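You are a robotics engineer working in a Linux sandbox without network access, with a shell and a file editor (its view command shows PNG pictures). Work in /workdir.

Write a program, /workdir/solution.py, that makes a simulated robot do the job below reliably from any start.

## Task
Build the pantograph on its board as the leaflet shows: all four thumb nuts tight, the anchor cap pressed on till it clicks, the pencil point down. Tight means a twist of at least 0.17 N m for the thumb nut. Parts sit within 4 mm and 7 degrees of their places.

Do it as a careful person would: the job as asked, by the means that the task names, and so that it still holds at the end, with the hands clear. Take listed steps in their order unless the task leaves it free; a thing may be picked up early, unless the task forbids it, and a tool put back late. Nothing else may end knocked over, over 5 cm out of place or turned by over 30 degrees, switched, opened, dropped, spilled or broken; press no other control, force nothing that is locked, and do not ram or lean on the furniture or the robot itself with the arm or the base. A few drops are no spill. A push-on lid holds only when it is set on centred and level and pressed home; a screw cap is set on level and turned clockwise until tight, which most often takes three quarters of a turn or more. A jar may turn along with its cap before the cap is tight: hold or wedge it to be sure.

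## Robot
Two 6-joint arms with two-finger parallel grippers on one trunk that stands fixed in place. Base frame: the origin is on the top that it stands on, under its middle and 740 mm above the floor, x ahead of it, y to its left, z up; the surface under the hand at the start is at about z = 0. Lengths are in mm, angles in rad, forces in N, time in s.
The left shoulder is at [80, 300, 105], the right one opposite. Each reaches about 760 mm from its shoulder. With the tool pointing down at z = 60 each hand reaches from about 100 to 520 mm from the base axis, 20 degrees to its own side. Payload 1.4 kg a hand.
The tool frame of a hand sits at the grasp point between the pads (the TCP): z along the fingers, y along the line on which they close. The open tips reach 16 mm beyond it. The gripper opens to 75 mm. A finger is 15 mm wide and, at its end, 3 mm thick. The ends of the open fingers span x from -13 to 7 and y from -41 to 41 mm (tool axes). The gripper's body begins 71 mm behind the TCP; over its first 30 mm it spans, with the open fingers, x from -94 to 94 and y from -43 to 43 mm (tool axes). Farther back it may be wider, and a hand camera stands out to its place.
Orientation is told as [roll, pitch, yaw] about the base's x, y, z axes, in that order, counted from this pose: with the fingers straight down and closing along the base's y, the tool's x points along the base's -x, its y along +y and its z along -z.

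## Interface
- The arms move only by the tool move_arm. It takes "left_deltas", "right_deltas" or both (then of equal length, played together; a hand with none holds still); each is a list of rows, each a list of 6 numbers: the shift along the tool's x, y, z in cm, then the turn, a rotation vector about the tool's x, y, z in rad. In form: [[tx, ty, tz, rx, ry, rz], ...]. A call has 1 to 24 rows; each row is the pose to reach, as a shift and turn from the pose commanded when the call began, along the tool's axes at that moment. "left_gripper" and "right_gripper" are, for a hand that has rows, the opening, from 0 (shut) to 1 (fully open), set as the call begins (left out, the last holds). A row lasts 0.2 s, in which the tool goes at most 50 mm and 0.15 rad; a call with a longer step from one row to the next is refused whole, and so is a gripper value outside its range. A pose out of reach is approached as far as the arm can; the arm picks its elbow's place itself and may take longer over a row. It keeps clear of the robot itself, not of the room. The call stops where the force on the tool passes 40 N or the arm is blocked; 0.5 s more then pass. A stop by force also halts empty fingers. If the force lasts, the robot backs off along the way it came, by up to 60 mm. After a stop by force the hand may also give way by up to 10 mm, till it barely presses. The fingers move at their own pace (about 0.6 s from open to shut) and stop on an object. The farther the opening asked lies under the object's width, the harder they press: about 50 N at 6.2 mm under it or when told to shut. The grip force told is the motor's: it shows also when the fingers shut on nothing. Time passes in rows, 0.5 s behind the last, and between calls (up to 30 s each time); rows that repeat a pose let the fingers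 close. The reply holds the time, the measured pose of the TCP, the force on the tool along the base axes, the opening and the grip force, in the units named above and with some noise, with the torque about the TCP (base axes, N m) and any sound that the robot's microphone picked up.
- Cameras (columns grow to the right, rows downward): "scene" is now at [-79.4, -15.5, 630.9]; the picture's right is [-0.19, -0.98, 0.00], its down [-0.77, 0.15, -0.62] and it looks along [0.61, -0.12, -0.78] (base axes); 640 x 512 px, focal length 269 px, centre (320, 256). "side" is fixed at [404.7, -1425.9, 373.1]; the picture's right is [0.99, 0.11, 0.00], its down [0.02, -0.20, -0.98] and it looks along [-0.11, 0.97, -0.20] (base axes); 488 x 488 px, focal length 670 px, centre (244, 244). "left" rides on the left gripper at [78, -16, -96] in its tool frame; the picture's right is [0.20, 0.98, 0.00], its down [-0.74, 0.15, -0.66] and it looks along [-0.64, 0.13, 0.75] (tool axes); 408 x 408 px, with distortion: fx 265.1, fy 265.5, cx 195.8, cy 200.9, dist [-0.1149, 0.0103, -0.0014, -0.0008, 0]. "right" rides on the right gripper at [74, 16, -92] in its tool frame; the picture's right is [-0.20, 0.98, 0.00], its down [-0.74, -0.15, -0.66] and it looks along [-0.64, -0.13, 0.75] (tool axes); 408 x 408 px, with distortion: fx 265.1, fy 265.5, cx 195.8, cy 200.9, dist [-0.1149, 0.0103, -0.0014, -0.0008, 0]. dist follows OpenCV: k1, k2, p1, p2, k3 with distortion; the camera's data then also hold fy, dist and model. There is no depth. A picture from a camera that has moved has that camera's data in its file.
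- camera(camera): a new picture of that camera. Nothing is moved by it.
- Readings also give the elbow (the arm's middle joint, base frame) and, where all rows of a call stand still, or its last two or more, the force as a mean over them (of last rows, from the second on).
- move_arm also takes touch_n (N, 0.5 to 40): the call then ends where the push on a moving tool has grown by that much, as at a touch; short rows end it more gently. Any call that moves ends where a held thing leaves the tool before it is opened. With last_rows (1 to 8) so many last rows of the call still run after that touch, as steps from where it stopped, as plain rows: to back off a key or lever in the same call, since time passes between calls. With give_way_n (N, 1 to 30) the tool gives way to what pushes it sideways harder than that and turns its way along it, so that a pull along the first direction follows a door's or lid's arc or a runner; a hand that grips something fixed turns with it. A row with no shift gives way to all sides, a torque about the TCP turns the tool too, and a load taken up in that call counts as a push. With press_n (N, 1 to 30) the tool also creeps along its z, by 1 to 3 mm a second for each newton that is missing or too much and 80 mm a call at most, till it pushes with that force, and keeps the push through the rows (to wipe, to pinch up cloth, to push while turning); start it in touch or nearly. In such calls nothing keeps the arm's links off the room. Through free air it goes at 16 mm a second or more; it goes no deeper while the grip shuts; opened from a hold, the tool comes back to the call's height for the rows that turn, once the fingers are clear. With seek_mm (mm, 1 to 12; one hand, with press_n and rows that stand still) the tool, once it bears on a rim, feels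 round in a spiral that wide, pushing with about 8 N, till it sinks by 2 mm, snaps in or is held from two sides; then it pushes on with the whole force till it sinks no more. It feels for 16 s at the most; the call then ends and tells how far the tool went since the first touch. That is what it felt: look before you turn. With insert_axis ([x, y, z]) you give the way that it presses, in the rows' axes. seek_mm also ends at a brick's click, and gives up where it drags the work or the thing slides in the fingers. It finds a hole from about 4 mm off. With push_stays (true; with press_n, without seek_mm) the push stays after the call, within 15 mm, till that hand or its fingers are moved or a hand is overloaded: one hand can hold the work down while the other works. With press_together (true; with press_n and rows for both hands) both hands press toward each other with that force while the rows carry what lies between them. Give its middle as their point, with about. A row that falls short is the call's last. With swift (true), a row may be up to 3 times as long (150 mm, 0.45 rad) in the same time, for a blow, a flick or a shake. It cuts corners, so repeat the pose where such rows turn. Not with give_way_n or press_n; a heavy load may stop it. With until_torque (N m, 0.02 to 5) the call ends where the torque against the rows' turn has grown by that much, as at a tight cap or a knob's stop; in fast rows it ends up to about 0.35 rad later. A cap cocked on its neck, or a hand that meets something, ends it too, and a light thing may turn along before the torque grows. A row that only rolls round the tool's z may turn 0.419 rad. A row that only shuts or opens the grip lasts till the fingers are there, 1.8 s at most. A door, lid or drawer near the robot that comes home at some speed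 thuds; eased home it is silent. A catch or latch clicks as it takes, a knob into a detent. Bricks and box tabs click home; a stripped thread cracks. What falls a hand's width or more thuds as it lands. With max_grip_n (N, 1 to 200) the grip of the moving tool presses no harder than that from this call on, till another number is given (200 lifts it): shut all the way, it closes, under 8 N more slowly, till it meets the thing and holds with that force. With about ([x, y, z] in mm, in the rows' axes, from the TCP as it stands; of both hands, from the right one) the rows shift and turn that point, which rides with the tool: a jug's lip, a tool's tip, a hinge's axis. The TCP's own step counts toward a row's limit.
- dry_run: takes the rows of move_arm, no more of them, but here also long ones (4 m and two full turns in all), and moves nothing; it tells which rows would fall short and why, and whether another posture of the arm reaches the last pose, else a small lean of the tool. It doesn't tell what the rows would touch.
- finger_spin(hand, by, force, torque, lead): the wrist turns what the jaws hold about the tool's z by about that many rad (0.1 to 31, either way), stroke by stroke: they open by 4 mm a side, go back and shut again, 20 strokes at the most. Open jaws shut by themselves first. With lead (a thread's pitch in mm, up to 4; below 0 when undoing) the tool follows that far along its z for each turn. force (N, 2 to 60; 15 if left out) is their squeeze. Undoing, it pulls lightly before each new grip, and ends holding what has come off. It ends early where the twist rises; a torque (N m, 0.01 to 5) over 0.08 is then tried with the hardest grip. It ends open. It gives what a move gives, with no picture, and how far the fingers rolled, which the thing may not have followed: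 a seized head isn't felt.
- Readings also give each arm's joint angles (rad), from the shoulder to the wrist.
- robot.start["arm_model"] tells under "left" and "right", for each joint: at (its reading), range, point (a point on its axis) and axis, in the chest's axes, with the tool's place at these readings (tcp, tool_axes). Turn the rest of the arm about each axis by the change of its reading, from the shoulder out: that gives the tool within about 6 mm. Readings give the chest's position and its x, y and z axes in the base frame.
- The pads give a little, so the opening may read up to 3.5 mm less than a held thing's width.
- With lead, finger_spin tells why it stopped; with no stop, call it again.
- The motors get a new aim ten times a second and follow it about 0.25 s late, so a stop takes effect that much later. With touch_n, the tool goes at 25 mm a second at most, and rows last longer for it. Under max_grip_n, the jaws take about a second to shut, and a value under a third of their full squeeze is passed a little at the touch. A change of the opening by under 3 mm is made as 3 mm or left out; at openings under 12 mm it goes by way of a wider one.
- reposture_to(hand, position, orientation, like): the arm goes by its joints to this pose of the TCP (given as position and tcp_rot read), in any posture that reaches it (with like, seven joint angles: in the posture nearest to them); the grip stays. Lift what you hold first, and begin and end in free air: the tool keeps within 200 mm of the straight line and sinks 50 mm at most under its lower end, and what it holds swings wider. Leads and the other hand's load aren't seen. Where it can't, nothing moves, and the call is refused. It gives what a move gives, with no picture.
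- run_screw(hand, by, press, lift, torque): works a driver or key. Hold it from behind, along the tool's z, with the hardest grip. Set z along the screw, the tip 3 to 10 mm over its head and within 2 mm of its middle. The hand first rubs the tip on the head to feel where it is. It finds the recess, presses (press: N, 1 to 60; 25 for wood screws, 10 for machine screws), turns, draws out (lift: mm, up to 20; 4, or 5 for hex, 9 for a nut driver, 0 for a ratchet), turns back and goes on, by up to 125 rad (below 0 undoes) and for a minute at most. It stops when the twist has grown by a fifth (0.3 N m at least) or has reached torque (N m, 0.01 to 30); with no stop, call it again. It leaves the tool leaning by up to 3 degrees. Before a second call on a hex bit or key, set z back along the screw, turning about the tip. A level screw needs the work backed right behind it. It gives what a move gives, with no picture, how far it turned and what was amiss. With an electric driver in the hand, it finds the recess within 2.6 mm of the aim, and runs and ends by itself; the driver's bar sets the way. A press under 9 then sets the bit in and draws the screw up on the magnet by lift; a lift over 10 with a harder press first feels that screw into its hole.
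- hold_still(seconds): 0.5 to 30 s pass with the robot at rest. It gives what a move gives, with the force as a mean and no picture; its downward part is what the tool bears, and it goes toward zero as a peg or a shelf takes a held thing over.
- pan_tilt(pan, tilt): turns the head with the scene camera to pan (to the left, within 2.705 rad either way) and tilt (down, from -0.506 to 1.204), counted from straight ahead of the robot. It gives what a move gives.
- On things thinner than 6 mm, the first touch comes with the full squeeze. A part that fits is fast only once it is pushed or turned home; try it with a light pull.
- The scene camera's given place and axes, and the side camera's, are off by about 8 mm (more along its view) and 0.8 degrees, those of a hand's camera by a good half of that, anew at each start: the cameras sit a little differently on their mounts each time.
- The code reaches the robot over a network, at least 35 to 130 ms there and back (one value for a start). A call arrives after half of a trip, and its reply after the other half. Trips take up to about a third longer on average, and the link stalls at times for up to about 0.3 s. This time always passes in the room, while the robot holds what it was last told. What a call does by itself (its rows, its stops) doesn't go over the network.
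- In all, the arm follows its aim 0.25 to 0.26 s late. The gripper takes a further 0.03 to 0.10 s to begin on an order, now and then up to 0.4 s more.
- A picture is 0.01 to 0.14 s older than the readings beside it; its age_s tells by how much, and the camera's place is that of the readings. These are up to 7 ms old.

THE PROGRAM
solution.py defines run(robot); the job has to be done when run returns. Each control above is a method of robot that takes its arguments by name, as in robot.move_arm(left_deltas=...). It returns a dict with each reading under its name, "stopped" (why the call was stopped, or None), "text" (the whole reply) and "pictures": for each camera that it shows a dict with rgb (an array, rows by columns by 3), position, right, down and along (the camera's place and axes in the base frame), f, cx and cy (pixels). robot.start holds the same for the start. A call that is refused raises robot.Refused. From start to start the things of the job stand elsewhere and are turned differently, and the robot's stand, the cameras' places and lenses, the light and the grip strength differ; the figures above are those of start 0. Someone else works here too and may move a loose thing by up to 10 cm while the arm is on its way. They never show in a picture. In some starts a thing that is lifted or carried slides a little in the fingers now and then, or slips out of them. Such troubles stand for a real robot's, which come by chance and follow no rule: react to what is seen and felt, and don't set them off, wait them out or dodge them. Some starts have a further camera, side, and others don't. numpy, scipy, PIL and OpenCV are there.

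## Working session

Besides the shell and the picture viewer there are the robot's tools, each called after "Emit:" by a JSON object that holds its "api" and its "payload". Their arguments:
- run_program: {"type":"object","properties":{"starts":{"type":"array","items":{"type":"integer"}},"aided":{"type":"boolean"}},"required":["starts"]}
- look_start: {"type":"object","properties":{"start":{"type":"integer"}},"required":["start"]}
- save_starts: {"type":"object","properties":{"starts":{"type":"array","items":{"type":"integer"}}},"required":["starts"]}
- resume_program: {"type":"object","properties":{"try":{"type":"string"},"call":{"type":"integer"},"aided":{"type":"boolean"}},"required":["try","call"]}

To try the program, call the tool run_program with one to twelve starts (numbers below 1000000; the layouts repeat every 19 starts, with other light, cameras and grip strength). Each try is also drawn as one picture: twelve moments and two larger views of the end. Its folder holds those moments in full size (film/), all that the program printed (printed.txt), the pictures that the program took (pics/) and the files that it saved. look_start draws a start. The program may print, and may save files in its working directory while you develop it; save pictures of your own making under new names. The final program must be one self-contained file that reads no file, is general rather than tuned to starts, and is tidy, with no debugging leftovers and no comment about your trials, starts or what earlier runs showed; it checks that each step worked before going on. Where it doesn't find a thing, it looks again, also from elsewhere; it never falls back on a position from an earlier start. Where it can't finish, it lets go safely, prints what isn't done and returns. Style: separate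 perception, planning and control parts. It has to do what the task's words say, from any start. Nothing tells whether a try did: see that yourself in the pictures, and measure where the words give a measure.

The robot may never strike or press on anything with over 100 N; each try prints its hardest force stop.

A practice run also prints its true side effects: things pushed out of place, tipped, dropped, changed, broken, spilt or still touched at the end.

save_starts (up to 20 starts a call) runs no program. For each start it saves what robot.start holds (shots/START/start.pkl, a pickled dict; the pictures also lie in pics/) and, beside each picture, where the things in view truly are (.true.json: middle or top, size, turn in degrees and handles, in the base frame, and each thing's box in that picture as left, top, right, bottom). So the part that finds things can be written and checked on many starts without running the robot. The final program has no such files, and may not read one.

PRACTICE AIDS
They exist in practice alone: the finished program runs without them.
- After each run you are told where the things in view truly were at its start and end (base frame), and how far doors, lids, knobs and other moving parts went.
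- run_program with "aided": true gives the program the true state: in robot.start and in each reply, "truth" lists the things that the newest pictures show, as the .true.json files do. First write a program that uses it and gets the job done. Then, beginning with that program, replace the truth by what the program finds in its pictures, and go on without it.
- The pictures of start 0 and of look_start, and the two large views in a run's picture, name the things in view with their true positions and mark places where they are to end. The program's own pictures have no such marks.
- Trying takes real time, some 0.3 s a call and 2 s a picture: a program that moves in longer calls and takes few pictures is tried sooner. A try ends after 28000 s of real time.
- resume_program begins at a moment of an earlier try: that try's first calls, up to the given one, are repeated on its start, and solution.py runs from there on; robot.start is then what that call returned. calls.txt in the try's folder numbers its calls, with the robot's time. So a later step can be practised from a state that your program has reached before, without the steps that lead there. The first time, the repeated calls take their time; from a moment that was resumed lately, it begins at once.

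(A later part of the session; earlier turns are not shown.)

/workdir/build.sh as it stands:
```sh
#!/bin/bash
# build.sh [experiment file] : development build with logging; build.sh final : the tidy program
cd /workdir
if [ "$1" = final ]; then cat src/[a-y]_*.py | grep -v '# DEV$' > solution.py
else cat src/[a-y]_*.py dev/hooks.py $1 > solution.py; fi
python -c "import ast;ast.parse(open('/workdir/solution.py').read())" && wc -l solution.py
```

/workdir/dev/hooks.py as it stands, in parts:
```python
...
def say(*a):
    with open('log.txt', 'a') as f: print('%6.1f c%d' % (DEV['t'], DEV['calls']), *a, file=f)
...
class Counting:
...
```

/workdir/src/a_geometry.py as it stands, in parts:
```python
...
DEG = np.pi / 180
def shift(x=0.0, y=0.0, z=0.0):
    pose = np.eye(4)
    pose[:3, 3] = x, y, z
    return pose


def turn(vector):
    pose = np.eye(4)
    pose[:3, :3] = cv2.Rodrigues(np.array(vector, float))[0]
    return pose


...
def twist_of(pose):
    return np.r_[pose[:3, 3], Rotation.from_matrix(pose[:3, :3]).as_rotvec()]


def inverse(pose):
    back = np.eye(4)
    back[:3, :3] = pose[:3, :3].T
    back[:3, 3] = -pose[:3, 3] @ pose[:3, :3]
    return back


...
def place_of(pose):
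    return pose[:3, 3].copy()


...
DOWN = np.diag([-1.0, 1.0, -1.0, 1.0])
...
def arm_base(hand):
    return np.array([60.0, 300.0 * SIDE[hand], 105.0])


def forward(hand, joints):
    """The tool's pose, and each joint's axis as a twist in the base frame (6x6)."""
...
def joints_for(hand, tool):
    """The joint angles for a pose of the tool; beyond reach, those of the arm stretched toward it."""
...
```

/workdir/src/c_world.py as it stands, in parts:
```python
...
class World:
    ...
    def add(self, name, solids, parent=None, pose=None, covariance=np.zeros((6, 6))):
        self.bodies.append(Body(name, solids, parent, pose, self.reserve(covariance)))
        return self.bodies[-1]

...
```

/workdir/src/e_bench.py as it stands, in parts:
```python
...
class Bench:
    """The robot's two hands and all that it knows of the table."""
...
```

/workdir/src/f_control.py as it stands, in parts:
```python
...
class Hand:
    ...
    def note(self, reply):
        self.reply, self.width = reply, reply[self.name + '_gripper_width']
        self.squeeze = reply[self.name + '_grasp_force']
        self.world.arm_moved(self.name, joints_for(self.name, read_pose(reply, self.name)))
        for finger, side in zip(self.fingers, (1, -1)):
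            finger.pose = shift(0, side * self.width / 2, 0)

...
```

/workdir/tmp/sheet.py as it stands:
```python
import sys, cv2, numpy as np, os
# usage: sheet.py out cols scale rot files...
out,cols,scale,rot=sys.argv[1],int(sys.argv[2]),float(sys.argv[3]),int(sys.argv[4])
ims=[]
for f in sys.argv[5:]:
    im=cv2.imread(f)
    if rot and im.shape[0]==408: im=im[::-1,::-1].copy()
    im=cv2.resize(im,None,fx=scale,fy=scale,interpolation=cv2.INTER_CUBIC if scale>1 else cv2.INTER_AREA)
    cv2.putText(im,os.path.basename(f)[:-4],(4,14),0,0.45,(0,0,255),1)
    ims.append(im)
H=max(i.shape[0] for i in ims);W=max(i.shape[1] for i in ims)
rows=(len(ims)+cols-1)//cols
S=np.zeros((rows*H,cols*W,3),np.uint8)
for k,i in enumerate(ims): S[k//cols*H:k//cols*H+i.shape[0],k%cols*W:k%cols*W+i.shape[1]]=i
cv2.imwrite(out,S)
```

```bash
cd /workdir; cat dev/hooks.py exp/common.py exp/e3.py exp/e4.py dev/lib.py; cat runs/018_start0/log.txt | cut -c1-230 | tail -80
```

```text
# ---------------------------------------------------------------- development hooks
import pickle, sys, time, os
np.set_printoptions(precision=2, suppress=True, linewidth=200)
DEV = dict(t=0.0, n=0, fits=[], calls=0, moves=[], draw=True, t0=time.process_time())
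def say(*a):
    with open('log.txt', 'a') as f: print('%6.1f c%d' % (DEV['t'], DEV['calls']), *a, file=f)
def tell(*a):
    say(*a); print('%.0f' % DEV['t'], *a, flush=True)
class Counting:
    def __init__(s, robot): s.r = robot; s.start = robot.start; s.Refused = robot.Refused
    def __getattr__(s, name):
        f = getattr(s.r, name)
        def call(**k):
            o = f(**k); DEV['calls'] += 1
            if 't' in o: DEV['t'] = o['t']
            if 'truth' in o: DEV['truth'] = o['truth']
            DEV['last'] = o
            return o
        return call
def log_move(hand, before, chunk):
    DEV['moves'].append((DEV['t'], hand.name, before[0], before[1], np.array(chunk), hand.joints.copy(), np.r_[hand.reply[hand.name + '_contact_force'], hand.reply[hand.name + '_torque']]))
    if hand.reply['stopped']: say('STOPPED', hand.reply['text'][-300:])
def log_fit(view, body, pose, cov, fit):
    DEV['fits'].append((body, pose, cov, fit))
def overlay(view, items, scale=2):
    im = (255 * (((view.image - 10) / 255).clip(0, 1)) ** .8).astype(np.uint8)[..., ::-1]
    im = cv2.resize(im, None, fx=scale, fy=scale, interpolation=cv2.INTER_CUBIC)
    for body, pose in items:
        o = Outline(view, body, pose)
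        if len(o.points) < 1: continue
        seen, found, off, n = o.measure(pose, 2); px = o.trace(pose)[0]
        for p, s, f, d in zip(px, seen, found, off):
            if s: cv2.circle(im, tuple((((p + .5) * scale - .5) * 8).round().astype(int).tolist()), 6, (0, 255, 0) if f and abs(d) < .9 else (0, 0, 255), -1, shift=3)
    return im[::-1, ::-1].copy() if im.shape[0] == im.shape[1] else im
def log_look(bench, hand, view, fits):
    DEV['n'] += 1
    txt = []
    W = bench.world; ix = W.bodies.index
    DEV.setdefault('looks', []).append(dict(call=DEV['calls'], info=view.info, cam=ix(view.camera), hand=hand and hand.name, tool=hand and hand.tool, held=hand and hand.held and ix(hand.held),
        bodies=[(b.name, W.pose(b) if b.known else None, ix(b.parent) if isinstance(b.parent, Body) else None) for b in W.bodies],
        fits=[(ix(b), p, c, f.pose, f.support, f.expected) for b, p, c, f in DEV['fits']], truth=DEV.get('truth')))
    for body, pose, cov, fit in DEV['fits']:
        if fit.expected > 8:
            d = twist_of(inverse(pose) @ fit.pose)
            txt.append('%s%s %.0f q%.2f d%.1f/%.0f' % ('' if fit.good else '!', body.name.replace('pantograph ', '').replace(' ', '_'), fit.expected, fit.quality, np.linalg.norm(d[:3]), 1000 * np.linalg.norm(d[3:])))
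    DEV['fits'] = []
    say('  look %d %s:' % (DEV['calls'], hand.name[0] if hand else 's'), '; '.join(txt))
    if DEV['draw']:
        cv2.imwrite('o%04d.jpg' % DEV['calls'], overlay(view, [(b, view.pose_of(b)) for b in fits]), [cv2.IMWRITE_JPEG_QUALITY, 88])
def from_truth(bench, truth):
    tr = {t['name']: t for t in truth}
    def tp(t, z=0): return shift(t['centre'][0], t['centre'][1], z) @ turn(Z * t['yaw'] * DEG)
    W = bench.world; C = spread(.5, .5, .05, 1e-4, 1e-4, .4 * DEG)
    W.put(bench.board, None, tp(tr['pantograph board']), C); W.put(bench.rack, None, tp(tr['bar board']), C)
    W.put(bench.tray, None, tp(tr['thick pencil']) @ shift(-28, -76, 0), spread(2, 2, .05, 1e-4, 1e-4, 1 * DEG))
    for t in truth:
        if t['name'] in KINDS and t['tilt'] < 3:
            z = t['foot_top_z'][0]; parent = None if z < 2 else bench.rack if 'bar' in t['name'] else bench.tray
            bench.add_part(t['name'], parent, inverse(W.pose(parent)) @ tp(t, z), spread(2, 2, .3, 1e-3, 1e-3, 2 * DEG if KINDS[t['name']].turns else 0))
def true_offsets(name, site):
    tr = DEV.get('truth', []); b = [t for t in tr if t['name'] == 'pantograph board']
    if not b: return None
    B = shift(*b[0]['centre'][:2], 0) @ turn(Z * b[0]['yaw'] * DEG); p = carry(B, [*SITES[site], 0])
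    c = [t for t in tr if t['name'] == name]
    if not c: return None
    t = min(c, key=lambda t: np.linalg.norm(np.array(t['centre'][:2]) - p[:2]))
    return 'true off %s z %s tilt %s yaw %s board %s %s' % ((np.array(t['centre'][:2]) - p[:2]).round(1), t['foot_top_z'], t['tilt'], t['yaw'] - b[0]['yaw'], b[0]['centre'][:2], b[0]['yaw'])
class _P(pickle.Pickler):
    def persistent_id(s, o):
        if isinstance(o, Counting): return ('robot',)
        if isinstance(o, type) and globals().get(o.__name__) is o and o.__module__ == __name__: return ('class', o.__name__)
class _U(pickle.Unpickler):
    def persistent_load(s, p): return s.robot if p[0] == 'robot' else globals()[p[1]]
def checkpoint(state):
    with open('state%d.pkl' % DEV['calls'], 'wb') as f: _P(f).dump((state, DEV['calls'], DEV['t']))
    pickle.dump(DEV['moves'], open('moves.pkl', 'wb')); pickle.dump(DEV.get('looks'), open('looks.pkl', 'wb'))
    say('CHECKPOINT', DEV['calls'], 'cpu %.0f' % (time.process_time() - DEV['t0']))
def restore(robot, path):
    u = _U(open(path, 'rb')); u.robot = robot; state, DEV['calls'], DEV['t'] = u.load()
    bench = state if isinstance(state, Bench) else state.bench
    for p in bench.parts: p.solids = KINDS[p.name].solids
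    bench.board.solids, bench.rack.solids, bench.tray.solids = board_solids(), rack_solids(), tray_solids()
    for h in bench.hands:
        h.palm.solids = palm_solids()
        for f, s in zip(h.fingers, (1, -1)): f.solids = finger_solids(s)
    return state
S6 = np.array([1, 1, 1, 1e3, 1e3, 1e3])
def bring(bench, part, seat, entry, tol):
    tr = best_transfer(bench, part, bench.pose(part), bench.pose(bench.board) @ seat, entry + 7)
    tell('plan', part.name, '%.1f' % tr.cost, tr.hand and (tr.hand.name, tr.grip.lean, tr.grip.at))
    hand = tr.hand; seat = inverse(bench.pose(bench.board)) @ tr.target
    take(bench, part, tr)
    if 'pencil' in part.name: hand.glide(shift(0, 0, 25) @ hand.tool, SLOW)
    travel(hand, shift(0, 0, entry + 20) @ bench.pose(bench.board) @ seat @ inverse(part.pose)); bench.world.doubt(part, spread(.3, .3, .3, .005, .005, .005)); bench.look(hand, part)
    hand.glide(tool_for(bench, part, bench.board, seat, entry + 4))
    gap = line_up(bench, hand, bench.board, seat, entry, np.array(tol), [part] * ('bar' in part.name))
    return hand, seat, gap
def report(bench, part, seat, site, what): tell(what, offset_from(bench, part, bench.board, seat) * S6, true_offsets(part.name, site))
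def finish(bench, hand, part, seat, site):
    let_go(bench, hand, bench.board)
    bench.unsettle(bench.board, 1, .005); bench.world.doubt(part, spread(.7, .7, .5, .01, .01, .02))
    bench.look(hand, part); report(bench, part, seat, site, 'released'); checkpoint(bench)
def bar_seat(a, b, z, mid=0.5):
    a, b = np.array(SITES[a]), np.array(SITES[b]); d = b - a
    return shift(*(a + d * mid), z) @ turn(Z * np.arctan2(d[1], d[0]))
S6 = np.array([1, 1, 1, 1e3, 1e3, 1e3])
def bring(bench, part, seat, entry, tol):
    tr = best_transfer(bench, part, bench.pose(part), bench.pose(bench.board) @ shift(0, 0, 0) @ seat)
    tell('plan', part.name, '%.1f' % tr.cost, tr.hand and (tr.hand.name, tr.grip.lean, tr.grip.at))
    hand = tr.hand; seat = inverse(bench.pose(bench.board)) @ tr.target
    take(bench, part, tr)
    if 'pencil' in part.name: hand.glide(shift(0, 0, 25) @ hand.tool, SLOW)
    travel(hand, shift(0, 0, entry + 20) @ bench.pose(bench.board) @ seat @ inverse(part.pose)); bench.world.doubt(part, spread(.3, .3, .3, .005, .005, .005)); bench.look(hand, part)
    hand.glide(tool_for(bench, part, bench.board, seat, entry + 4))
    gap = line_up(bench, hand, bench.board, seat, entry, np.array(tol), [part] * ('bar' in part.name))
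    return hand, seat, gap
def report(bench, part, seat, site, what): tell(what, offset_from(bench, part, bench.board, seat) * S6, true_offsets(part.name, site))
def finish(bench, hand, part, seat, site):
    let_go(bench, hand, bench.board)
    bench.unsettle(bench.board, 1, .005); bench.world.doubt(part, spread(.7, .7, .5, .01, .01, .02))
    bench.look(hand, part); report(bench, part, seat, site, 'released'); checkpoint(bench)
def bar_seat(a, b, z, mid=0.5):
    a, b = np.array(SITES[a]), np.array(SITES[b]); d = b - a
    return shift(*(a + d * mid), z) @ turn(Z * np.arctan2(d[1], d[0]))
def run(robot):
    robot = Counting(robot); bench = Bench(robot); from_truth(bench, robot.start['truth']); get = lambda n: [p for p in bench.parts if p.name == n and p.parent is not bench.board]
    try:
        for h in bench.hands: bench.look(h)
        for site in ('left', 'top', 'right', 'tracer'):
            part = get('pivot' if site != 'tracer' else 'tracer pivot')[0]
            hand, seat, gap = bring(bench, part, shift(*SITES[site], BOARD_TOP - POCKET_DEPTH), POCKET_DEPTH, [.35, .35, 1.5, .02, .02, .015])
            hand.sink(gap + POCKET_DEPTH, place_of(part.pose), 1.5)
            say('sunk', offset_from(bench, part, bench.board, seat) * S6, true_offsets(part.name, site))
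            finish(bench, hand, part, seat, site)
        for name, seat, site in [('plain long bar', bar_seat('anchor', 'top', SEAT), 'left'), ('short bar', bar_seat('tracer', 'right', SEAT), 'right'),
                                 ('socket bar', bar_seat('top', 'pencil', SEAT + 8), 'right'), ('short bar', bar_seat('left', 'tracer', SEAT + 8), 'left')]:
            part = get(name)[0]; entry = 53 - seat[2, 3]
            hand, seat, gap = bring(bench, part, seat, entry, [.4, .4, 1.5, .012, .012, .005])
            hand.sink(gap + 4, place_of(part.pose))
            report(bench, part, seat, site, 'entered')
            bench.look(hand, part)
            hand.glide(tool_for(bench, part, bench.board, seat, 2), 12)
            report(bench, part, seat, site, 'lowered')
            bench.look(hand, part)
            hand.sink(offset_from(bench, part, bench.board, seat)[2], place_of(part.pose), 1.5)
            say('sunk', offset_from(bench, part, bench.board, seat) * S6, true_offsets(part.name, site))
            finish(bench, hand, part, seat, site)
    finally:
        checkpoint(bench)
def run(robot):
    robot = Counting(robot); bench = restore(robot, '/workdir/runs/016_start0/state154.pkl'); get = lambda n: [p for p in bench.parts if p.name == n and p.parent is not bench.board]
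    try:
        for name, seat, site in [('short bar', bar_seat('tracer', 'right', SEAT), 'right'),
                                 ('socket bar', bar_seat('top', 'pencil', SEAT + 8), 'right'), ('short bar', bar_seat('left', 'tracer', SEAT + 8), 'left')]:
            part = get(name)[0]; entry = 53 - seat[2, 3]
            hand, seat, gap = bring(bench, part, seat, entry, [.4, .4, 1.5, .012, .012, .005])
            hand.sink(gap + 4, place_of(part.pose))
            report(bench, part, seat, site, 'entered')
            bench.look(hand, part)
            hand.glide(tool_for(bench, part, bench.board, seat, 2), 12)
            report(bench, part, seat, site, 'lowered')
            bench.look(hand, part)
            hand.sink(offset_from(bench, part, bench.board, seat)[2], place_of(part.pose), 1.5)
            say('sunk', offset_from(bench, part, bench.board, seat) * S6, true_offsets(part.name, site))
            finish(bench, hand, part, seat, site)
        part = get('thumb nut')[0]
        hand, seat, gap = bring(bench, part, shift(*SITES['tracer'], 45), 8, [.35, .35, 1.5, .015, .015, .5])
        checkpoint(bench)
        hand.sink(gap + 4, place_of(part.pose), 1.5)
        report(bench, part, seat, 'tracer', 'sunk'); bench.look(hand, part); checkpoint(bench)
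        for k in range(3):
            o = robot.finger_spin(hand=hand.name, by=6.28, force=15, torque=0.25, lead=1.0)
            hand.note(o); tell(o['text'][o['text'].index('head pan'):][30:], true_offsets(part.name, 'tracer'), [t['yaw'] for t in o['truth'] if 'nut' in t['name']])
            bench.look(hand)
    finally:
        checkpoint(bench)
import glob,pickle,sys,time
for f in sorted(glob.glob('/workdir/src/[a-y]_*.py')): exec(compile(open(f).read(),f,'exec'))
np.set_printoptions(precision=2,suppress=True,linewidth=200)
def cam_pose(c):
    T=shift(*c['position']);R=np.array([c['right'],c['down'],c['along']]).T;u,_,vt=np.linalg.svd(R);T[:3,:3]=u@vt;return T
def draw(view,items,scale=2,rot=True,gamma=.8):
    im=(255*(((view.image-10)/255).clip(0,1))**gamma).astype(np.uint8)[...,::-1]
    im=cv2.resize(im,None,fx=scale,fy=scale,interpolation=cv2.INTER_CUBIC)
    for body,pose in items:
        o=Outline(view,body,pose)
        if len(o.points)<1: continue
        seen,found,off,n=o.measure(pose,2);px=o.trace(pose)[0]
        for p,s,f,d in zip(px,seen,found,off):
            if s: cv2.circle(im,tuple((((p+.5)*scale-.5)*8).round().astype(int).tolist()),8,(0,255,0) if f and abs(d)<.9 else (0,0,255),-1,shift=3)
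    return im[::-1,::-1].copy() if rot and im.shape[0]==im.shape[1] else im
def grid(ims,cols,out='/workdir/tmp/s.png'):
    H=max(i.shape[0] for i in ims);W=max(i.shape[1] for i in ims);rows=(len(ims)+cols-1)//cols
    S=np.zeros((rows*H,cols*W,3),np.uint8)
    for k,i in enumerate(ims): S[k//cols*H:k//cols*H+i.shape[0],k%cols*W:k%cols*W+i.shape[1]]=i
    cv2.imwrite(out,S)
def label(im,t): cv2.putText(im,t,(3,13),0,.45,(0,0,255),1);return im
class ShapeStats:
    """per-solid shift and stretch (mm at the solid's rim) that the pictures ask for; the pose per picture is free within cov"""
    def __init__(s): s.d={}
    def add(s,view,body,pose,cov,reach=3,key=None,skip_resting=True):
        o=Outline(view,body,pose)
        if len(o.points)<6: return
        seen,found,off,n=o.measure(pose,reach);M=np.einsum('ni,nij->nj',n,o.motion(pose));ns=len(body.solids)
        A=np.zeros((len(off),ns*6))
        for i,so in enumerate(o.dev[0]):
            k=body.solids.index(so);half=np.maximum(np.ptp(so.vertices,axis=0)/2,1e-3)
            A[i,6*k:6*k+3]=M[i,:3];A[i,6*k+3:6*k+6]=M[i,:3]*(o.points[i]-so.middle)/half
            if so.flat: A[i,6*k+2]=A[i,6*k+5]=0
        ok=found&~(o.dev[1]&skip_resting)
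        s.d.setdefault(key or body.name,(body,[]))[1].append((A[ok],M[ok],off[ok],cov))
    def report(s):
        for name,(body,L) in s.d.items():
            x=np.zeros(L[0][0].shape[1]);ps=[np.zeros(6) for _ in L]
            for sc in(2,1,.7,.5,.5):
                H=np.eye(len(x))*4;g=np.zeros(len(x));rs=[];st=[]
                for (A,M,off,cov),p in zip(L,ps):
                    r=off-A@x-M@p;w=1/(1+(r/sc)**2)/.5**2;rs.append(r)
                    Hi=np.linalg.inv(M.T@(M*w[:,None])+np.linalg.inv(cov+np.eye(6)*1e-10));Bm=A.T@(M*w[:,None])
                    H+=A.T@(A*w[:,None])-Bm@Hi@Bm.T;g+=A.T@(w*off)-Bm@Hi@(M.T@(w*off));st.append((Hi,w))
                x=np.linalg.solve(H,g);ps=[Hi@(M.T@(w*(off-A@x))) for (A,M,off,cov),(Hi,w) in zip(L,st)]
            AA=np.vstack([l[0] for l in L]);r=np.concatenate(rs);print(name,len(L),'pictures')
            for k,so in enumerate(body.solids):
                m=np.abs(AA[:,6*k:6*k+3]).sum(1)>0
                if m.sum()>10: print('  ',k,MATERIALS[so.material],so.middle.round(1),'n',m.sum(),'shift',x[6*k:6*k+3],'grow',x[6*k+3:6*k+6],'mad %.2f'%np.median(np.abs(r[m])))
exec(compile(open('/workdir/dev/hooks.py').read(),'hooks','exec'))
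import json
def load_state(path): return _load(path)
def _load(path):
    u=_U(open(path,'rb'));u.robot=None;return u.load()[0]
def load_pic(run,call,cam):
    f=glob.glob(f'/workdir/runs/{run}/pics/*{call:03d}_{cam}.png')[0];p=json.load(open(f[:-4]+'.json'));p['rgb']=cv2.imread(f)[...,::-1].copy();return p
_PICS={}
def looks(run): return {l['call']:dict(l,run=run) for l in pickle.load(open(f'/workdir/runs/{run}/looks.pkl','rb'))}
def picture_of(l):
    if l['run'] not in _PICS:
        _PICS[l['run']]={}
        for f in sorted(glob.glob(f"/workdir/runs/{l['run']}/pics/*.json")):
            j=json.load(open(f))
            if 'position' in j: _PICS[l['run']][tuple(j['position']),j.get('age_s'),tuple(j['along'])]=f[:-5]+'.png'
    i=l['info'];return dict(i,rgb=cv2.imread(_PICS[l['run']][tuple(np.array(i['position']).tolist()),i.get('age_s'),tuple(np.array(i['along']).tolist())])[...,::-1].copy())
def solids_for(name,k,state):
    if name=='finger': state['f']=-state.get('f',-1);return finger_solids(state['f'])
    if name in KINDS: return KINDS[name].solids
    f={'palm':palm_solids,'pantograph board':board_solids,'bar board':rack_solids,'pivot board':tray_solids}.get(name)
    return f() if f else []
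_SOL={}
def rebuild(l):
    W=World();st={}
    for k,(n,p,par) in enumerate(l['bodies']):
        if (n,k) not in _SOL: _SOL[n,k]=solids_for(n,k,st)
        W.add(n,_SOL[n,k],None,p)
    for b,(n,p,par) in zip(W.bodies,l['bodies']):
        if par is not None and p is not None: b.parent=W.bodies[par];b.pose=inverse(l['bodies'][par][1])@p
    return W,View(W,W.bodies[l['cam']],picture_of(l))
 247.5 c196 lowered [-1.28  0.27 -0.15  4.5   5.34  0.46] true off [-31.8  33.3] z [29.0, 38.0] tilt 1 yaw 45.0 board [283.0, -66.0] -91.0
 247.5 c197   look 197 l: board 92 q0.99 d0.4/1; pivot 13 q0.88 d2.3/12; tracer_pivot 13 q0.88 d0.3/10; plain_long_bar 51 q0.92 d0.1/1; short_bar 49 q0.66 d0.1/3
 248.8 c198 sunk [-1.14  0.02 -0.55  6.27  5.72  0.45] true off [-31.8  33.3] z [29.0, 38.0] tilt 1 yaw 45.0 board [283.0, -66.0] -91.0
 251.8 c201   look 201 l: board 117 q0.99 d0.5/1; pivot_board 18 q0.71 d0.2/0; pivot 13 q0.88 d0.1/1; tracer_pivot 11 q0.82 d0.1/4; plain_long_bar 68 q0.94 d0.1/1; short_bar 72 q0.82 d0.2/3
 251.8 c201 released [-1.11  0.   -0.56  6.17  2.68 -0.02] true off [-31.8  33.3] z [29.0, 37.0] tilt 0 yaw 46.0 board [283.0, -66.0] -91.0
 251.8 c201 CHECKPOINT 201 cpu 6
 251.8 c201 plan socket bar 4.5 ('left', 0.17453292519943295, (-55, 0, 4.0))
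 259.8 c204   look 204 l: bar_board 48 q0.98 d0.7/2; socket_bar 32 q0.94 d1.0/4
 262.2 c205 glide error [ 0.9  -1.85 -0.35 -1.89 -2.56 -6.01]
 262.2 c206   look 206 l: bar_board 45 q0.98 d0.5/2; socket_bar 32 q0.94 d0.4/1
 264.6 c207 glide error [ 0.11 -0.73 -0.64 -1.89  2.11 -5.3 ]
 264.6 c208   look 208 l: bar_board 39 q0.97 d0.0/2; socket_bar 35 q0.86 d0.1/2
 264.6 c209   look 209 l: bar_board 39 q0.97 d0.1/1; socket_bar 35 q0.81 d0.1/1
 267.3 c211 gripped 21.1 49.9 [ 0.2   0.63 -0.79  0.96  0.3   0.64]
 267.3 c211 in hand [ 0.62 -0.24  0.79 -1.76 -0.93  6.95]
 269.3 c213   look 213 l: bar_board 40 q0.98 d0.3/1; !socket_bar 39 q0.55 d0.5/4
 269.3 c213 in hand [ 0.58  0.    0.8  -0.04 -0.96  0.15]
 273.9 c215   look 215 l: board 57 q0.93 d1.2/4; pivot 12 q0.88 d2.7/21; tracer_pivot 10 q0.85 d0.0/1; plain_long_bar 68 q0.94 d0.3/2; short_bar 39 q0.97 d2.3/13; socket_bar 68 q0.78 d0.7/4
 276.1 c217   look 217 l: board 50 q0.96 d1.1/2; pivot 13 q0.84 d0.5/3; tracer_pivot 13 q0.79 d0.0/2; plain_long_bar 61 q0.98 d0.1/1; short_bar 44 q0.98 d0.4/1; socket_bar 66 q0.75 d0.3/2
 276.1 c217 line up [-2.06 -1.41 -0.41 -6.59 -4.71 -7.26]
 277.8 c218 line up [-1.05  1.11  1.49 -2.69  4.44  0.85]
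 279.0 c220   look 220 l: board 52 q0.98 d1.4/2; pivot 13 q0.84 d0.6/6; tracer_pivot 13 q0.88 d0.1/2; plain_long_bar 62 q0.98 d0.2/1; short_bar 47 q0.96 d0.5/3; socket_bar 67 q0.76 d0.1/2
 279.0 c220 line up [ 1.27  1.09 -1.78 -5.62 -1.7   1.65]
 280.6 c221 line up [ 0.75  0.41 -0.23 -4.43 -0.46  2.54]
 281.8 c223   look 223 l: board 49 q0.96 d2.8/5; pivot 13 q0.88 d0.3/2; !tracer_pivot 8 q0.83 d0.1/3; plain_long_bar 63 q0.98 d0.1/0; short_bar 42 q0.98 d0.3/2; socket_bar 67 q0.82 d0.2/1
 281.8 c223 line up [-2.94 -1.91  0.34 -7.84  7.15 -0.84]
 283.4 c224 line up [ -0.1   -0.55   0.29 -10.43   4.77   1.23]
 284.6 c226   look 226 l: board 53 q0.98 d1.7/3; pivot 13 q0.88 d0.2/3; tracer_pivot 12 q0.88 d0.1/1; plain_long_bar 64 q0.98 d0.1/1; short_bar 55 q0.89 d0.4/3; socket_bar 64 q0.82 d0.2/0
 284.6 c226 line up [ 1.88  0.32  0.28 -9.26  1.78  4.32]
 286.2 c227 line up [-0.66 -0.92 -0.05 -7.43  0.32 -0.93]
 287.4 c229   look 229 l: board 49 q0.96 d1.8/4; pivot 12 q0.88 d0.2/2; tracer_pivot 11 q0.77 d0.1/3; plain_long_bar 65 q0.98 d0.1/0; short_bar 43 q0.98 d0.3/1; socket_bar 66 q0.81 d0.1/1
 287.4 c229 line up [-2.12 -1.22 -1.18 -4.49 -3.84 -4.84]
 288.9 c230 line up [ 1.8   0.61 -0.21 -6.25 -1.64  4.11]
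 290.1 c231 line up [ 1.7   0.47  0.14 -5.27 -0.76  4.04]
 291.3 c233   look 233 l: board 53 q0.97 d0.4/1; pivot 12 q0.83 d0.2/1; tracer_pivot 13 q0.84 d0.0/1; plain_long_bar 65 q0.98 d0.2/0; short_bar 52 q0.92 d0.3/2; socket_bar 64 q0.78 d0.1/2
 291.3 c233 line up [  0.87  -1.44   3.69 -13.67   5.     0.66]
 293.1 c234 line up [ 0.62 -1.01  2.83 -5.48  0.58  6.05]
 294.4 c236   look 236 l: board 52 q0.98 d0.9/1; pivot 13 q0.88 d0.1/1; tracer_pivot 11 q0.87 d0.0/0; plain_long_bar 64 q0.98 d0.1/0; short_bar 50 q0.88 d0.1/2; socket_bar 65 q0.82 d0.0/1
 294.4 c236 line up [ 1.53  0.4   1.28 -3.98  0.09  1.82]
 295.9 c237 line up [ 0.77 -0.18  0.79 -7.49  5.13  1.26]
 297.1 c239   look 239 l: board 52 q0.98 d0.3/1; pivot 13 q0.88 d0.2/1; tracer_pivot 11 q0.87 d0.1/1; plain_long_bar 65 q0.98 d0.1/1; short_bar 50 q0.88 d0.1/1; socket_bar 65 q0.76 d0.1/1
 297.1 c239 line up [ 0.47 -0.3   0.87 -8.29  6.99  0.1 ]
 298.9 c240 entered [-0.07 -1.26 12.32 -9.16 10.98  0.76] true off [0.2 0.3] z [49.0, 75.0] tilt 1 yaw -45.0 board [283.0, -66.0] -91.0
 298.9 c241   look 241 l: board 50 q0.98 d0.3/1; pivot 12 q0.88 d0.1/1; tracer_pivot 9 q0.84 d0.1/1; plain_long_bar 64 q0.98 d0.0/1; short_bar 52 q0.89 d0.1/2; socket_bar 64 q0.78 d0.1/2
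 302.1 c242 lowered [ 0.18 -0.07 -1.46 -3.98  4.69 -4.85] true off [-0.8 -0.7] z [36.0, 60.0] tilt 1 yaw -45.0 board [283.0, -66.0] -91.0
 302.1 c243   look 243 l: board 46 q0.96 d0.7/2; pivot 12 q0.78 d0.1/1; plain_long_bar 58 q0.97 d0.0/1; short_bar 42 q0.91 d0.8/3; socket_bar 34 q0.83 d0.1/1
 303.6 c244 sunk [ 1.02 -0.83 -2.32 -7.1   4.61 -7.66] true off [-0.8 -0.7] z [36.0, 60.0] tilt 1 yaw -45.0 board [283.0, -66.0] -91.0
 307.6 c247   look 247 l: board 55 q0.94 d0.3/2; pivot 12 q0.88 d0.1/1; tracer_pivot 13 q0.88 d0.1/1; plain_long_bar 67 q0.99 d0.0/0; short_bar 47 q0.92 d0.7/3; socket_bar 63 q0.97 d0.5/8
 307.6 c247 released [ 1.48 -0.52 -2.04 -4.24  9.57 -9.27] true off [-0.8 -0.7] z [37.0, 59.0] tilt 0 yaw -45.0 board [283.0, -66.0] -91.0
 307.6 c247 CHECKPOINT 247 cpu 10
 307.6 c247 plan short bar 1.5 ('left', 0.0, (0, 0, 4.0))
 315.5 c250   look 250 l: bar_board 46 q0.98 d0.9/3; short_bar 32 q0.79 d0.6/2
 318.0 c251 glide error [ 0.97  0.57  0.64  1.99 -3.27  0.23]
 318.0 c252   look 252 l: bar_board 38 q0.97 d0.5/2; short_bar 32 q0.85 d0.3/2
 320.4 c253 glide error [ 0.32  0.93  0.13  2.69 -1.43  1.18]
 320.4 c254   look 254 l: bar_board 33 q0.97 d0.2/0; short_bar 32 q0.88 d0.2/3
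 320.4 c255   look 255 l: bar_board 33 q0.97 d0.1/0; short_bar 32 q0.88 d0.2/1
 323.1 c257 gripped 21.1 50.4 [ 1.26 -0.81  0.61  0.23  0.04 -1.26]
 323.1 c257 in hand [ 0.75  0.48 -0.22 -1.93  2.53 -0.35]
 325.3 c259   look 259 l: bar_board 40 q0.98 d0.2/1; short_bar 32 q0.85 d0.4/4
 325.3 c259 in hand [ 0.95 -0.07 -0.18  0.04  5.66  0.12]
 328.7 c261   look 261 l: board 49 q0.94 d0.6/2; !pivot 8 q0.81 d1.0/3; plain_long_bar 82 q0.57 d0.3/1; socket_bar 74 q0.92 d0.3/4; short_bar 19 q0.95 d1.1/10; short_bar 61 q0.85 d0.8/6
 330.9 c263   look 263 l: board 23 q0.96 d0.3/1; plain_long_bar 84 q0.61 d0.2/1; socket_bar 65 q0.92 d0.3/2; short_bar 17 q0.94 d0.7/5; short_bar 59 q0.77 d0.4/4
 330.9 c263 line up [ -1.29  -1.08  -0.97 -11.53   0.76  -0.15]
 332.6 c264 line up [  0.64   0.07  -0.56  -4.02 -13.06  -0.59]
 333.8 c266   look 266 l: board 23 q0.96 d0.1/0; plain_long_bar 78 q0.57 d0.1/1; socket_bar 64 q0.95 d0.2/2; short_bar 18 q0.95 d0.5/3; short_bar 60 q0.80 d0.3/4
 333.8 c266 line up [ 0.4  -0.2  -0.73 -5.61 -6.85 -1.6 ]
 335.8 c267 entered [ -0.5   -0.95  11.97 -19.27   2.36   3.7 ] true off [-35.2 -34.1] z [50.0, 60.0] tilt 1 yaw -44.0 board [283.0, -66.0] -91.0
 335.8 c268   look 268 l: board 22 q0.96 d0.8/2; plain_long_bar 78 q0.76 d0.3/3; socket_bar 59 q0.93 d0.4/2; short_bar 17 q0.94 d0.2/1; short_bar 59 q0.73 d0.3/3
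 338.9 c269 lowered [ 0.35  0.01  0.63 -5.92  1.76  1.79] true off [-35.2 -35.1] z [38.0, 47.0] tilt 1 yaw -44.0 board [283.0, -66.0] -91.0
 338.9 c270   look 270 l: board 34 q0.57 d0.1/0; board 40 q0.81 d29.8/2; !pivot 11 q0.00 d0.0/0; !pivot 9 q0.00 d0.0/0; !plain_long_bar 95 q0.05 d2.4/4; !socket_bar 47 q0.00 d0.0/0; !short_bar 19 q0.00 d1.5/2; !short_bar 56 q0.16 
 340.3 c271 sunk [-21.11 -21.19  -0.82  -9.54   3.72   0.78] true off [-35.2 -34.1] z [37.0, 46.0] tilt 1 yaw -44.0 board [283.0, -66.0] -91.0
 343.3 c274   look 274 l: board 65 q0.65 d2.4/2; board 64 q0.66 d3.7/2; !pivot 10 q0.00 d0.0/0; !tracer_pivot 13 q0.00 d0.0/0; !plain_long_bar 110 q0.04 d2.6/3; !socket_bar 55 q0.02 d0.0/0; !short_bar 20 q0.05 d1.1/1; !short_bar 8
 343.3 c274 released [-22.   -21.91  -0.8   -9.74   3.41   1.83] true off [-35.2 -34.1] z [37.0, 45.0] tilt 0 yaw -44.0 board [283.0, -66.0] -91.0
 343.3 c274 CHECKPOINT 274 cpu 13
 343.3 c274 plan thumb nut 1.5 ('right', 0.0, (0, 0, 9.5))
 364.7 c279   look 279 r: pivot_board 46 q0.86 d0.6/2; !board 58 q0.26 d0.7/1; !board 57 q0.26 d0.8/1; thumb_nut 52 q0.72 d1.2/0
 367.2 c280 glide error [-0.45  0.15 -0.24  0.56  2.01  3.15]
 367.2 c281   look 281 r: pivot_board 36 q0.97 d0.3/1; !board 40 q0.23 d1.6/0; !board 43 q0.21 d2.2/2; !socket_bar 110 q0.05 d1.2/2; !short_bar 16 q0.00 d0.0/0; thumb_nut 52 q0.68 d0.3/0
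 368.7 c282 CHECKPOINT 282 cpu 14
```

```bash
cd /workdir; ls runs/018_start0 | head -80 | tr '\n' ' '; tail -3 runs/018_start0/calls.txt | cut -c1-900; python tmp/sheet.py tmp/s.png 2 1 0 runs/018_start0/o0268.jpg runs/018_start0/o0270.jpg
```

```text
calls.txt film film.png log.txt looks.pkl moves.pkl o0156.jpg o0158.jpg o0160.jpg o0162.jpg o0166.jpg o0168.jpg o0170.jpg o0173.jpg o0175.jpg o0177.jpg o0179.jpg o0181.jpg o0184.jpg o0188.jpg o0190.jpg o0193.jpg o0195.jpg o0197.jpg o0201.jpg o0204.jpg o0206.jpg o0208.jpg o0209.jpg o0213.jpg o0215.jpg o0217.jpg o0220.jpg o0223.jpg o0226.jpg o0229.jpg o0233.jpg o0236.jpg o0239.jpg o0241.jpg o0243.jpg o0247.jpg o0250.jpg o0252.jpg o0254.jpg o0255.jpg o0259.jpg o0261.jpg o0263.jpg o0266.jpg o0268.jpg o0270.jpg o0274.jpg o0279.jpg o0281.jpg pics printed.txt solution.py state201.pkl state247.pkl state274.pkl state282.pkl 280 367.2 s move_arm
281 367.4 s camera
282 368.7 s move_arm
```

View /workdir/tmp/s.png

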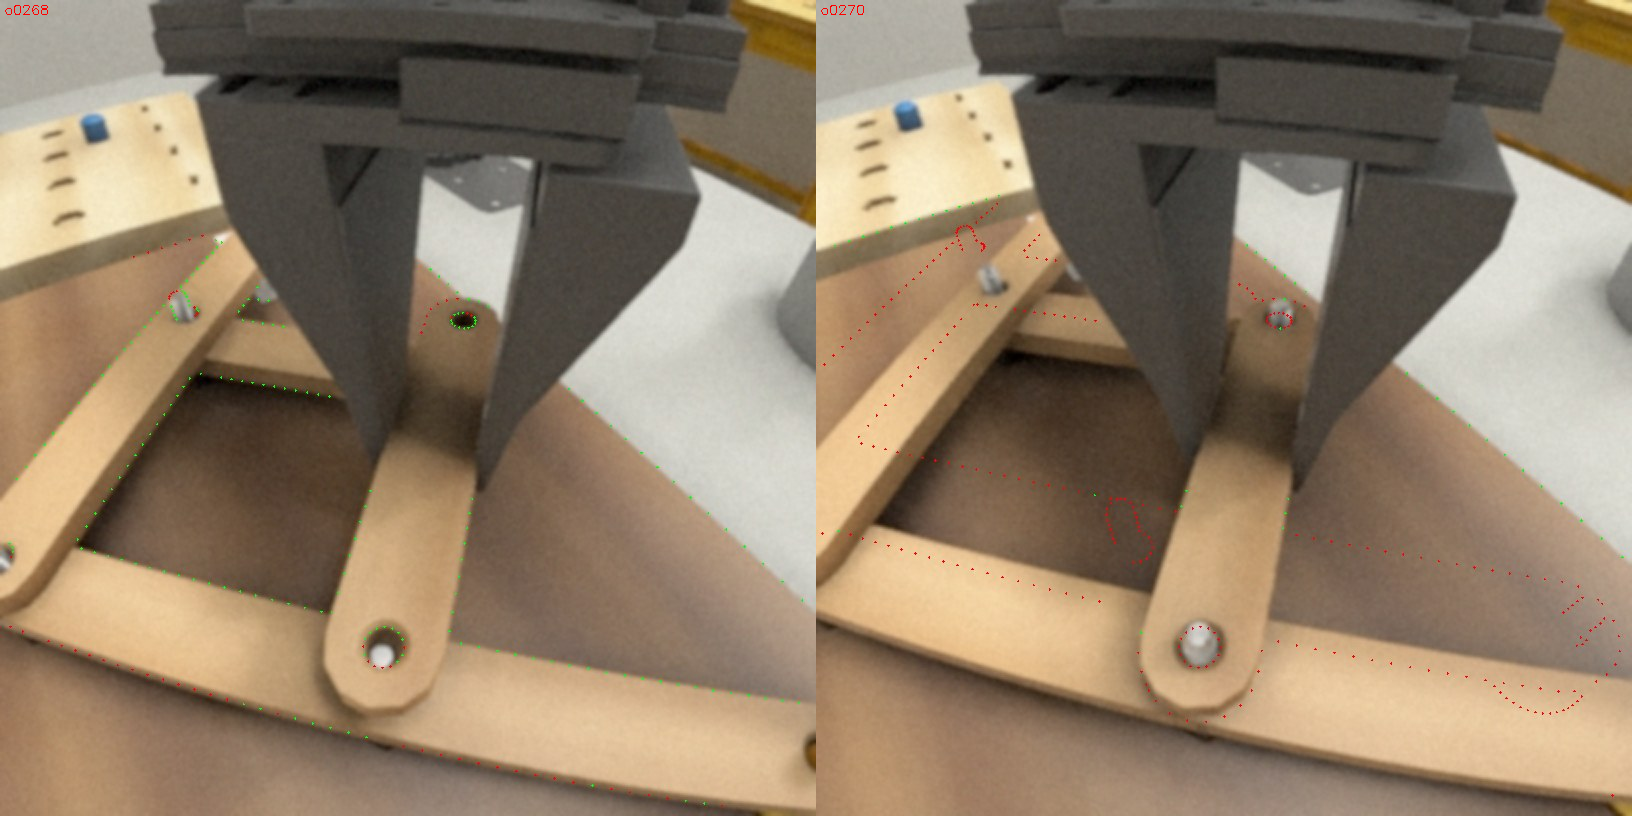

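```bash
cd /workdir; cat > exp/e5.py <<'EOF'
def run(robot):
    robot = Counting(robot); bench = Bench(robot); hand = bench.hands[1]; name = hand.name
    q = np.array([-0.3, 0.2, 1.0, -1.2, 0, 0]); pose = forward(name, q)[0]
    hand.note(robot.reposture_to(hand=name, position=place_of(pose).tolist(), orientation=Rotation.from_matrix((pose @ DOWN)[:3, :3]).as_euler('xyz').tolist()))
    out = []; shown = set()
    for az in (0.0, -0.7, 0.6):
      for lean in (0, 20):
        for roll in (0, 60, 110, -60, -110):
            res = []
            for z in (20, 60):
                lo, hi = 60, 230
                for it in range(5):
                    r = (lo + hi) / 2
                    T = shift(*(arm_base(name) * [1, 1, 0])) @ turn(Z * az) @ shift(r, 0, z) @ turn(Y * lean * DEG) @ turn(Z * roll * DEG) @ DOWN
                    d = twist_of(inverse(pose) @ T) * [.1, .1, .1, 1, 1, 1]
                    o = robot.dry_run(right_deltas=[d.tolist()]); t = o['text']
                    bad = 'short' in t and 'no row' not in t.lower() and 'none' not in t.lower()
                    key = ''.join(c for c in t if not c.isdigit())[:150]
                    if key not in shown and len(shown) < 6: shown.add(key); print(repr(t[:400]))
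                    out.append((az, lean, roll, z, r, t, joints_for(name, T)))
                    if bad: lo = r
                    else: hi = r
                res.append(round(hi))
            say(az, lean, roll, res)
    pickle.dump(out, open('dry.pkl', 'wb'))
EOF
./build.sh exp/e5.py
```

```text
1401 solution.py
```

Emit:
{"api": "run_program", "payload": {"starts": [0], "aided": true}}

```text
start 0: the program ran to its end; ended at 31 s after 301 calls; force stops 1, the hardest at 40 N; side effects: none; picture: runs/019_start0/film.png
truly, at the start (base frame, mm): pantograph board middle [283.0, -66.0, 23.0], turned -91.0 degrees; pivot middle [316.0, -304.0, 34.0], turned -92.0 degrees; pivot middle [241.0, -516.0, 21.0], turned 125.0 degrees; pivot middle [430.0, -395.0, 21.0], turned 118.0 degrees; tracer pivot middle [310.0, -472.0, 34.0], turned -92.0 degrees; plain long bar middle [411.0, 268.0, 30.0], turned -93.0 degrees; socket bar middle [355.0, 271.0, 37.0], turned -93.0 degrees; short bar middle [299.0, 273.0, 30.0], turned -93.0 degrees; short bar middle [243.0, 276.0, 30.0], turned -93.0 degrees; thick pencil middle [383.0, -419.0, 44.0], turned -92.0 degrees; thumb nut middle [216.0, -283.0, 25.0], turned -111.0 degrees; thumb nut middle [436.0, -316.0, 7.0], turned 166.0 degrees; thumb nut middle [363.0, -542.0, 7.0], turned 155.0 degrees; thumb nut middle [391.0, -468.0, 25.0], turned -6.0 degrees; anchor cap middle [280.0, -427.0, 27.0], turned -166.0 degrees; bar board middle [327.0, 272.0, 13.0], turned -93.0 degrees
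truly, at the end (base frame, mm): pantograph board middle [283.0, -66.0, 23.0], turned -91.0 degrees; pivot middle [318.0, -300.0, 34.0], turned -92.0 degrees; pivot middle [241.0, -516.0, 21.0], turned 125.0 degrees; pivot middle [430.0, -395.0, 21.0], turned 118.0 degrees; tracer pivot middle [312.0, -468.0, 34.0], turned -92.0 degrees; plain long bar middle [411.0, 268.0, 30.0], turned -93.0 degrees; socket bar middle [355.0, 271.0, 37.0], turned -93.0 degrees; short bar middle [299.0, 273.0, 30.0], turned -93.0 degrees; short bar middle [243.0, 276.0, 30.0], turned -93.0 degrees; thick pencil middle [384.0, -416.0, 44.0], turned -90.0 degrees; thumb nut middle [218.0, -279.0, 25.0], turned -111.0 degrees; thumb nut middle [436.0, -316.0, 7.0], turned 166.0 degrees; thumb nut middle [363.0, -542.0, 7.0], turned 155.0 degrees; thumb nut middle [393.0, -464.0, 25.0], turned -6.0 degrees; anchor cap middle [282.0, -423.0, 27.0], turned -166.0 degrees; bar board middle [327.0, 272.0, 13.0], turned -93.0 degrees
'every row is in reach'
'right hand would fall short: row 1 (row 1: joint 4 at its end (1 is at the shoulder); short by 26.0 mm and 0.052 rad; no clear posture reaches the last pose from here; it does with the tool turned by [-0.244, -0.07, 0.017] rad about the base axes)'
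'right hand would fall short: row 1 (row 1: joint 4, 6 at its end (1 is at the shoulder); short by 41.0 mm and 0.803 rad; no clear posture reaches the last pose from here)'
```

```bash
cd /workdir; cat runs/019_start0/log.txt; python - <<'EOF'
import pickle,re,collections,numpy as np
np.set_printoptions(precision=2,suppress=True)
o=pickle.load(open('runs/019_start0/dry.pkl','rb'))
c=collections.Counter(re.sub(r'-?[\d.]{2,}','#',t[5])[:110] for t in o);print(c)
for t in o[:30]: print(t[:5],t[6],t[5][:120])
EOF
```

```text
   1.4 c11 0.0 0 0 [65, 230]
   1.4 c21 0.0 0 60 [140, 230]
   1.4 c31 0.0 0 110 [230, 230]
   1.4 c41 0.0 0 -60 [65, 230]
   1.4 c51 0.0 0 -110 [65, 230]
   1.4 c61 0.0 20 0 [230, 230]
   1.4 c71 0.0 20 60 [230, 230]
   1.4 c81 0.0 20 110 [230, 230]
   1.4 c91 0.0 20 -60 [230, 230]
   1.4 c101 0.0 20 -110 [230, 230]
   1.4 c111 -0.7 0 0 [65, 230]
   1.4 c121 -0.7 0 60 [65, 230]
   1.4 c131 -0.7 0 110 [230, 230]
   1.4 c141 -0.7 0 -60 [65, 230]
   1.4 c151 -0.7 0 -110 [65, 230]
   1.4 c161 -0.7 20 0 [230, 230]
   1.4 c171 -0.7 20 60 [230, 230]
   1.4 c181 -0.7 20 110 [230, 230]
   1.4 c191 -0.7 20 -60 [230, 230]
   1.4 c201 -0.7 20 -110 [230, 230]
   1.4 c211 0.6 0 0 [203, 230]
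   1.4 c221 0.6 0 60 [230, 230]
   1.4 c231 0.6 0 110 [230, 230]
   1.4 c241 0.6 0 -60 [65, 230]
   1.4 c251 0.6 0 -110 [65, 230]
   1.4 c261 0.6 20 0 [230, 230]
   1.4 c271 0.6 20 60 [230, 230]
   1.4 c281 0.6 20 110 [230, 230]
   1.4 c291 0.6 20 -60 [65, 230]
   1.4 c301 0.6 20 -110 [65, 230]
Counter({'right hand would fall short: row 1 (row 1: joint 4 at its end (1 is at the shoulder); short by # mm and # rad;': 194, 'every row is in reach': 59, 'right hand would fall short: row 1 (row 1: joint 6 at its end (1 is at the shoulder); short by # mm and # rad;': 32, 'right hand would fall short: row 1 (row 1: joint 4, 6 at its end (1 is at the shoulder); short by # mm and # r': 15})
(0.0, 0, 0, 20, 145.0) [ 0.   -0.24  0.89 -0.65 -0.    0.  ] every row is in reach
(0.0, 0, 0, 20, 102.5) [ 0.   -0.43  1.02 -0.58 -0.    0.  ] every row is in reach
(0.0, 0, 0, 20, 81.25) [ 0.   -0.55  1.07 -0.52 -0.    0.  ] every row is in reach
(0.0, 0, 0, 20, 70.625) [ 0.   -0.6   1.09 -0.49 -0.    0.  ] every row is in reach
(0.0, 0, 0, 20, 65.3125) [ 0.   -0.63  1.1  -0.47 -0.    0.  ] every row is in reach
(0.0, 0, 0, 60, 145.0) [ 0.   -0.29  0.76 -0.47 -0.    0.  ] right hand would fall short: row 1 (row 1: joint 4 at its end (1 is at the shoulder); short by 26.0 mm and 0.052 rad; no
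(0.0, 0, 0, 60, 187.5) [ 0.   -0.12  0.63 -0.51 -0.    0.  ] right hand would fall short: row 1 (row 1: joint 4 at its end (1 is at the shoulder); short by 27.0 mm and 0.052 rad; no
(0.0, 0, 0, 60, 208.75) [ 0.   -0.04  0.55 -0.52 -0.    0.  ] right hand would fall short: row 1 (row 1: joint 4 at its end (1 is at the shoulder); short by 29.0 mm and 0.052 rad; no
(0.0, 0, 0, 60, 219.375) [ 0.    0.    0.51 -0.52 -0.    0.  ] right hand would fall short: row 1 (row 1: joint 4 at its end (1 is at the shoulder); short by 31.0 mm and 0.052 rad; no
(0.0, 0, 0, 60, 224.6875) [ 0.    0.02  0.49 -0.52 -0.    0.  ] right hand would fall short: row 1 (row 1: joint 4 at its end (1 is at the shoulder); short by 32.0 mm and 0.052 rad; no
(0.0, 0, 60, 20, 145.0) [ 0.22 -0.32  0.95 -0.63 -0.    0.82] every row is in reach
(0.0, 0, 60, 20, 102.5) [ 0.3  -0.52  1.06 -0.54 -0.    0.75] right hand would fall short: row 1 (row 1: joint 6 at its end (1 is at the shoulder); short by 14.0 mm and 0.14 rad; no 
(0.0, 0, 60, 20, 123.75) [ 0.26 -0.41  1.   -0.59 -0.    0.79] right hand would fall short: row 1 (row 1: joint 6 at its end (1 is at the shoulder); short by 7.0 mm and 0.087 rad; no 
(0.0, 0, 60, 20, 134.375) [ 0.24 -0.36  0.98 -0.61 -0.    0.81] right hand would fall short: row 1 (row 1: joint 6 at its end (1 is at the shoulder); short by 4.0 mm and 0.052 rad; no 
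(0.0, 0, 60, 20, 139.6875) [ 0.23 -0.34  0.96 -0.62 -0.    0.82] every row is in reach
(0.0, 0, 60, 60, 145.0) [ 0.22 -0.37  0.81 -0.44 -0.    0.82] right hand would fall short: row 1 (row 1: joint 4 at its end (1 is at the shoulder); short by 28.0 mm and 0.244 rad; no
(0.0, 0, 60, 60, 187.5) [ 0.18 -0.19  0.69 -0.5  -0.    0.87] right hand would fall short: row 1 (row 1: joint 4 at its end (1 is at the shoulder); short by 26.0 mm and 0.227 rad; no
(0.0, 0, 60, 60, 208.75) [ 0.16 -0.11  0.62 -0.51 -0.    0.88] right hand would fall short: row 1 (row 1: joint 4 at its end (1 is at the shoulder); short by 26.0 mm and 0.209 rad; no
(0.0, 0, 60, 60, 219.375) [ 0.16 -0.07  0.58 -0.51 -0.    0.89] right hand would fall short: row 1 (row 1: joint 4 at its end (1 is at the shoulder); short by 26.0 mm and 0.209 rad; no
(0.0, 0, 60, 60, 224.6875) [ 0.15 -0.05  0.56 -0.51 -0.    0.89] right hand would fall short: row 1 (row 1: joint 4 at its end (1 is at the shoulder); short by 27.0 mm and 0.209 rad; no
(0.0, 0, 110, 20, 145.0) [ 0.31 -0.49  1.04 -0.56 -0.    1.61] right hand would fall short: row 1 (row 1: joint 6 at its end (1 is at the shoulder); short by 47.0 mm and 0.89 rad; no 
(0.0, 0, 110, 20, 187.5) [ 0.24 -0.29  0.93 -0.64 -0.    1.68] right hand would fall short: row 1 (row 1: joint 6 at its end (1 is at the shoulder); short by 43.0 mm and 0.82 rad; no 
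(0.0, 0, 110, 20, 208.75) [ 0.21 -0.2   0.86 -0.66 -0.    1.71] right hand would fall short: row 1 (row 1: joint 6 at its end (1 is at the shoulder); short by 41.0 mm and 0.785 rad; no
(0.0, 0, 110, 20, 219.375) [ 0.2  -0.15  0.83 -0.67 -0.    1.72] right hand would fall short: row 1 (row 1: joint 6 at its end (1 is at the shoulder); short by 42.0 mm and 0.768 rad; no
(0.0, 0, 110, 20, 224.6875) [ 0.19 -0.13  0.81 -0.68 -0.    1.73] right hand would fall short: row 1 (row 1: joint 6 at its end (1 is at the shoulder); short by 42.0 mm and 0.75 rad; no 
(0.0, 0, 110, 60, 145.0) [ 0.31 -0.53  0.9  -0.37 -0.    1.61] right hand would fall short: row 1 (row 1: joint 6 at its end (1 is at the shoulder); short by 61.0 mm and 0.89 rad; no 
(0.0, 0, 110, 60, 187.5) [ 0.24 -0.34  0.8  -0.45 -0.    1.68] right hand would fall short: row 1 (row 1: joint 6 at its end (1 is at the shoulder); short by 56.0 mm and 0.82 rad; no 
(0.0, 0, 110, 60, 208.75) [ 0.21 -0.26  0.74 -0.48 -0.    1.71] right hand would fall short: row 1 (row 1: joint 6 at its end (1 is at the shoulder); short by 54.0 mm and 0.785 rad; no
(0.0, 0, 110, 60, 219.375) [ 0.2  -0.21  0.7  -0.49 -0.    1.72] right hand would fall short: row 1 (row 1: joint 6 at its end (1 is at the shoulder); short by 54.0 mm and 0.768 rad; no
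(0.0, 0, 110, 60, 224.6875) [ 0.19 -0.19  0.69 -0.5  -0.    1.73] right hand would fall short: row 1 (row 1: joint 6 at its end (1 is at the shoulder); short by 53.0 mm and 0.75 rad; no 
```

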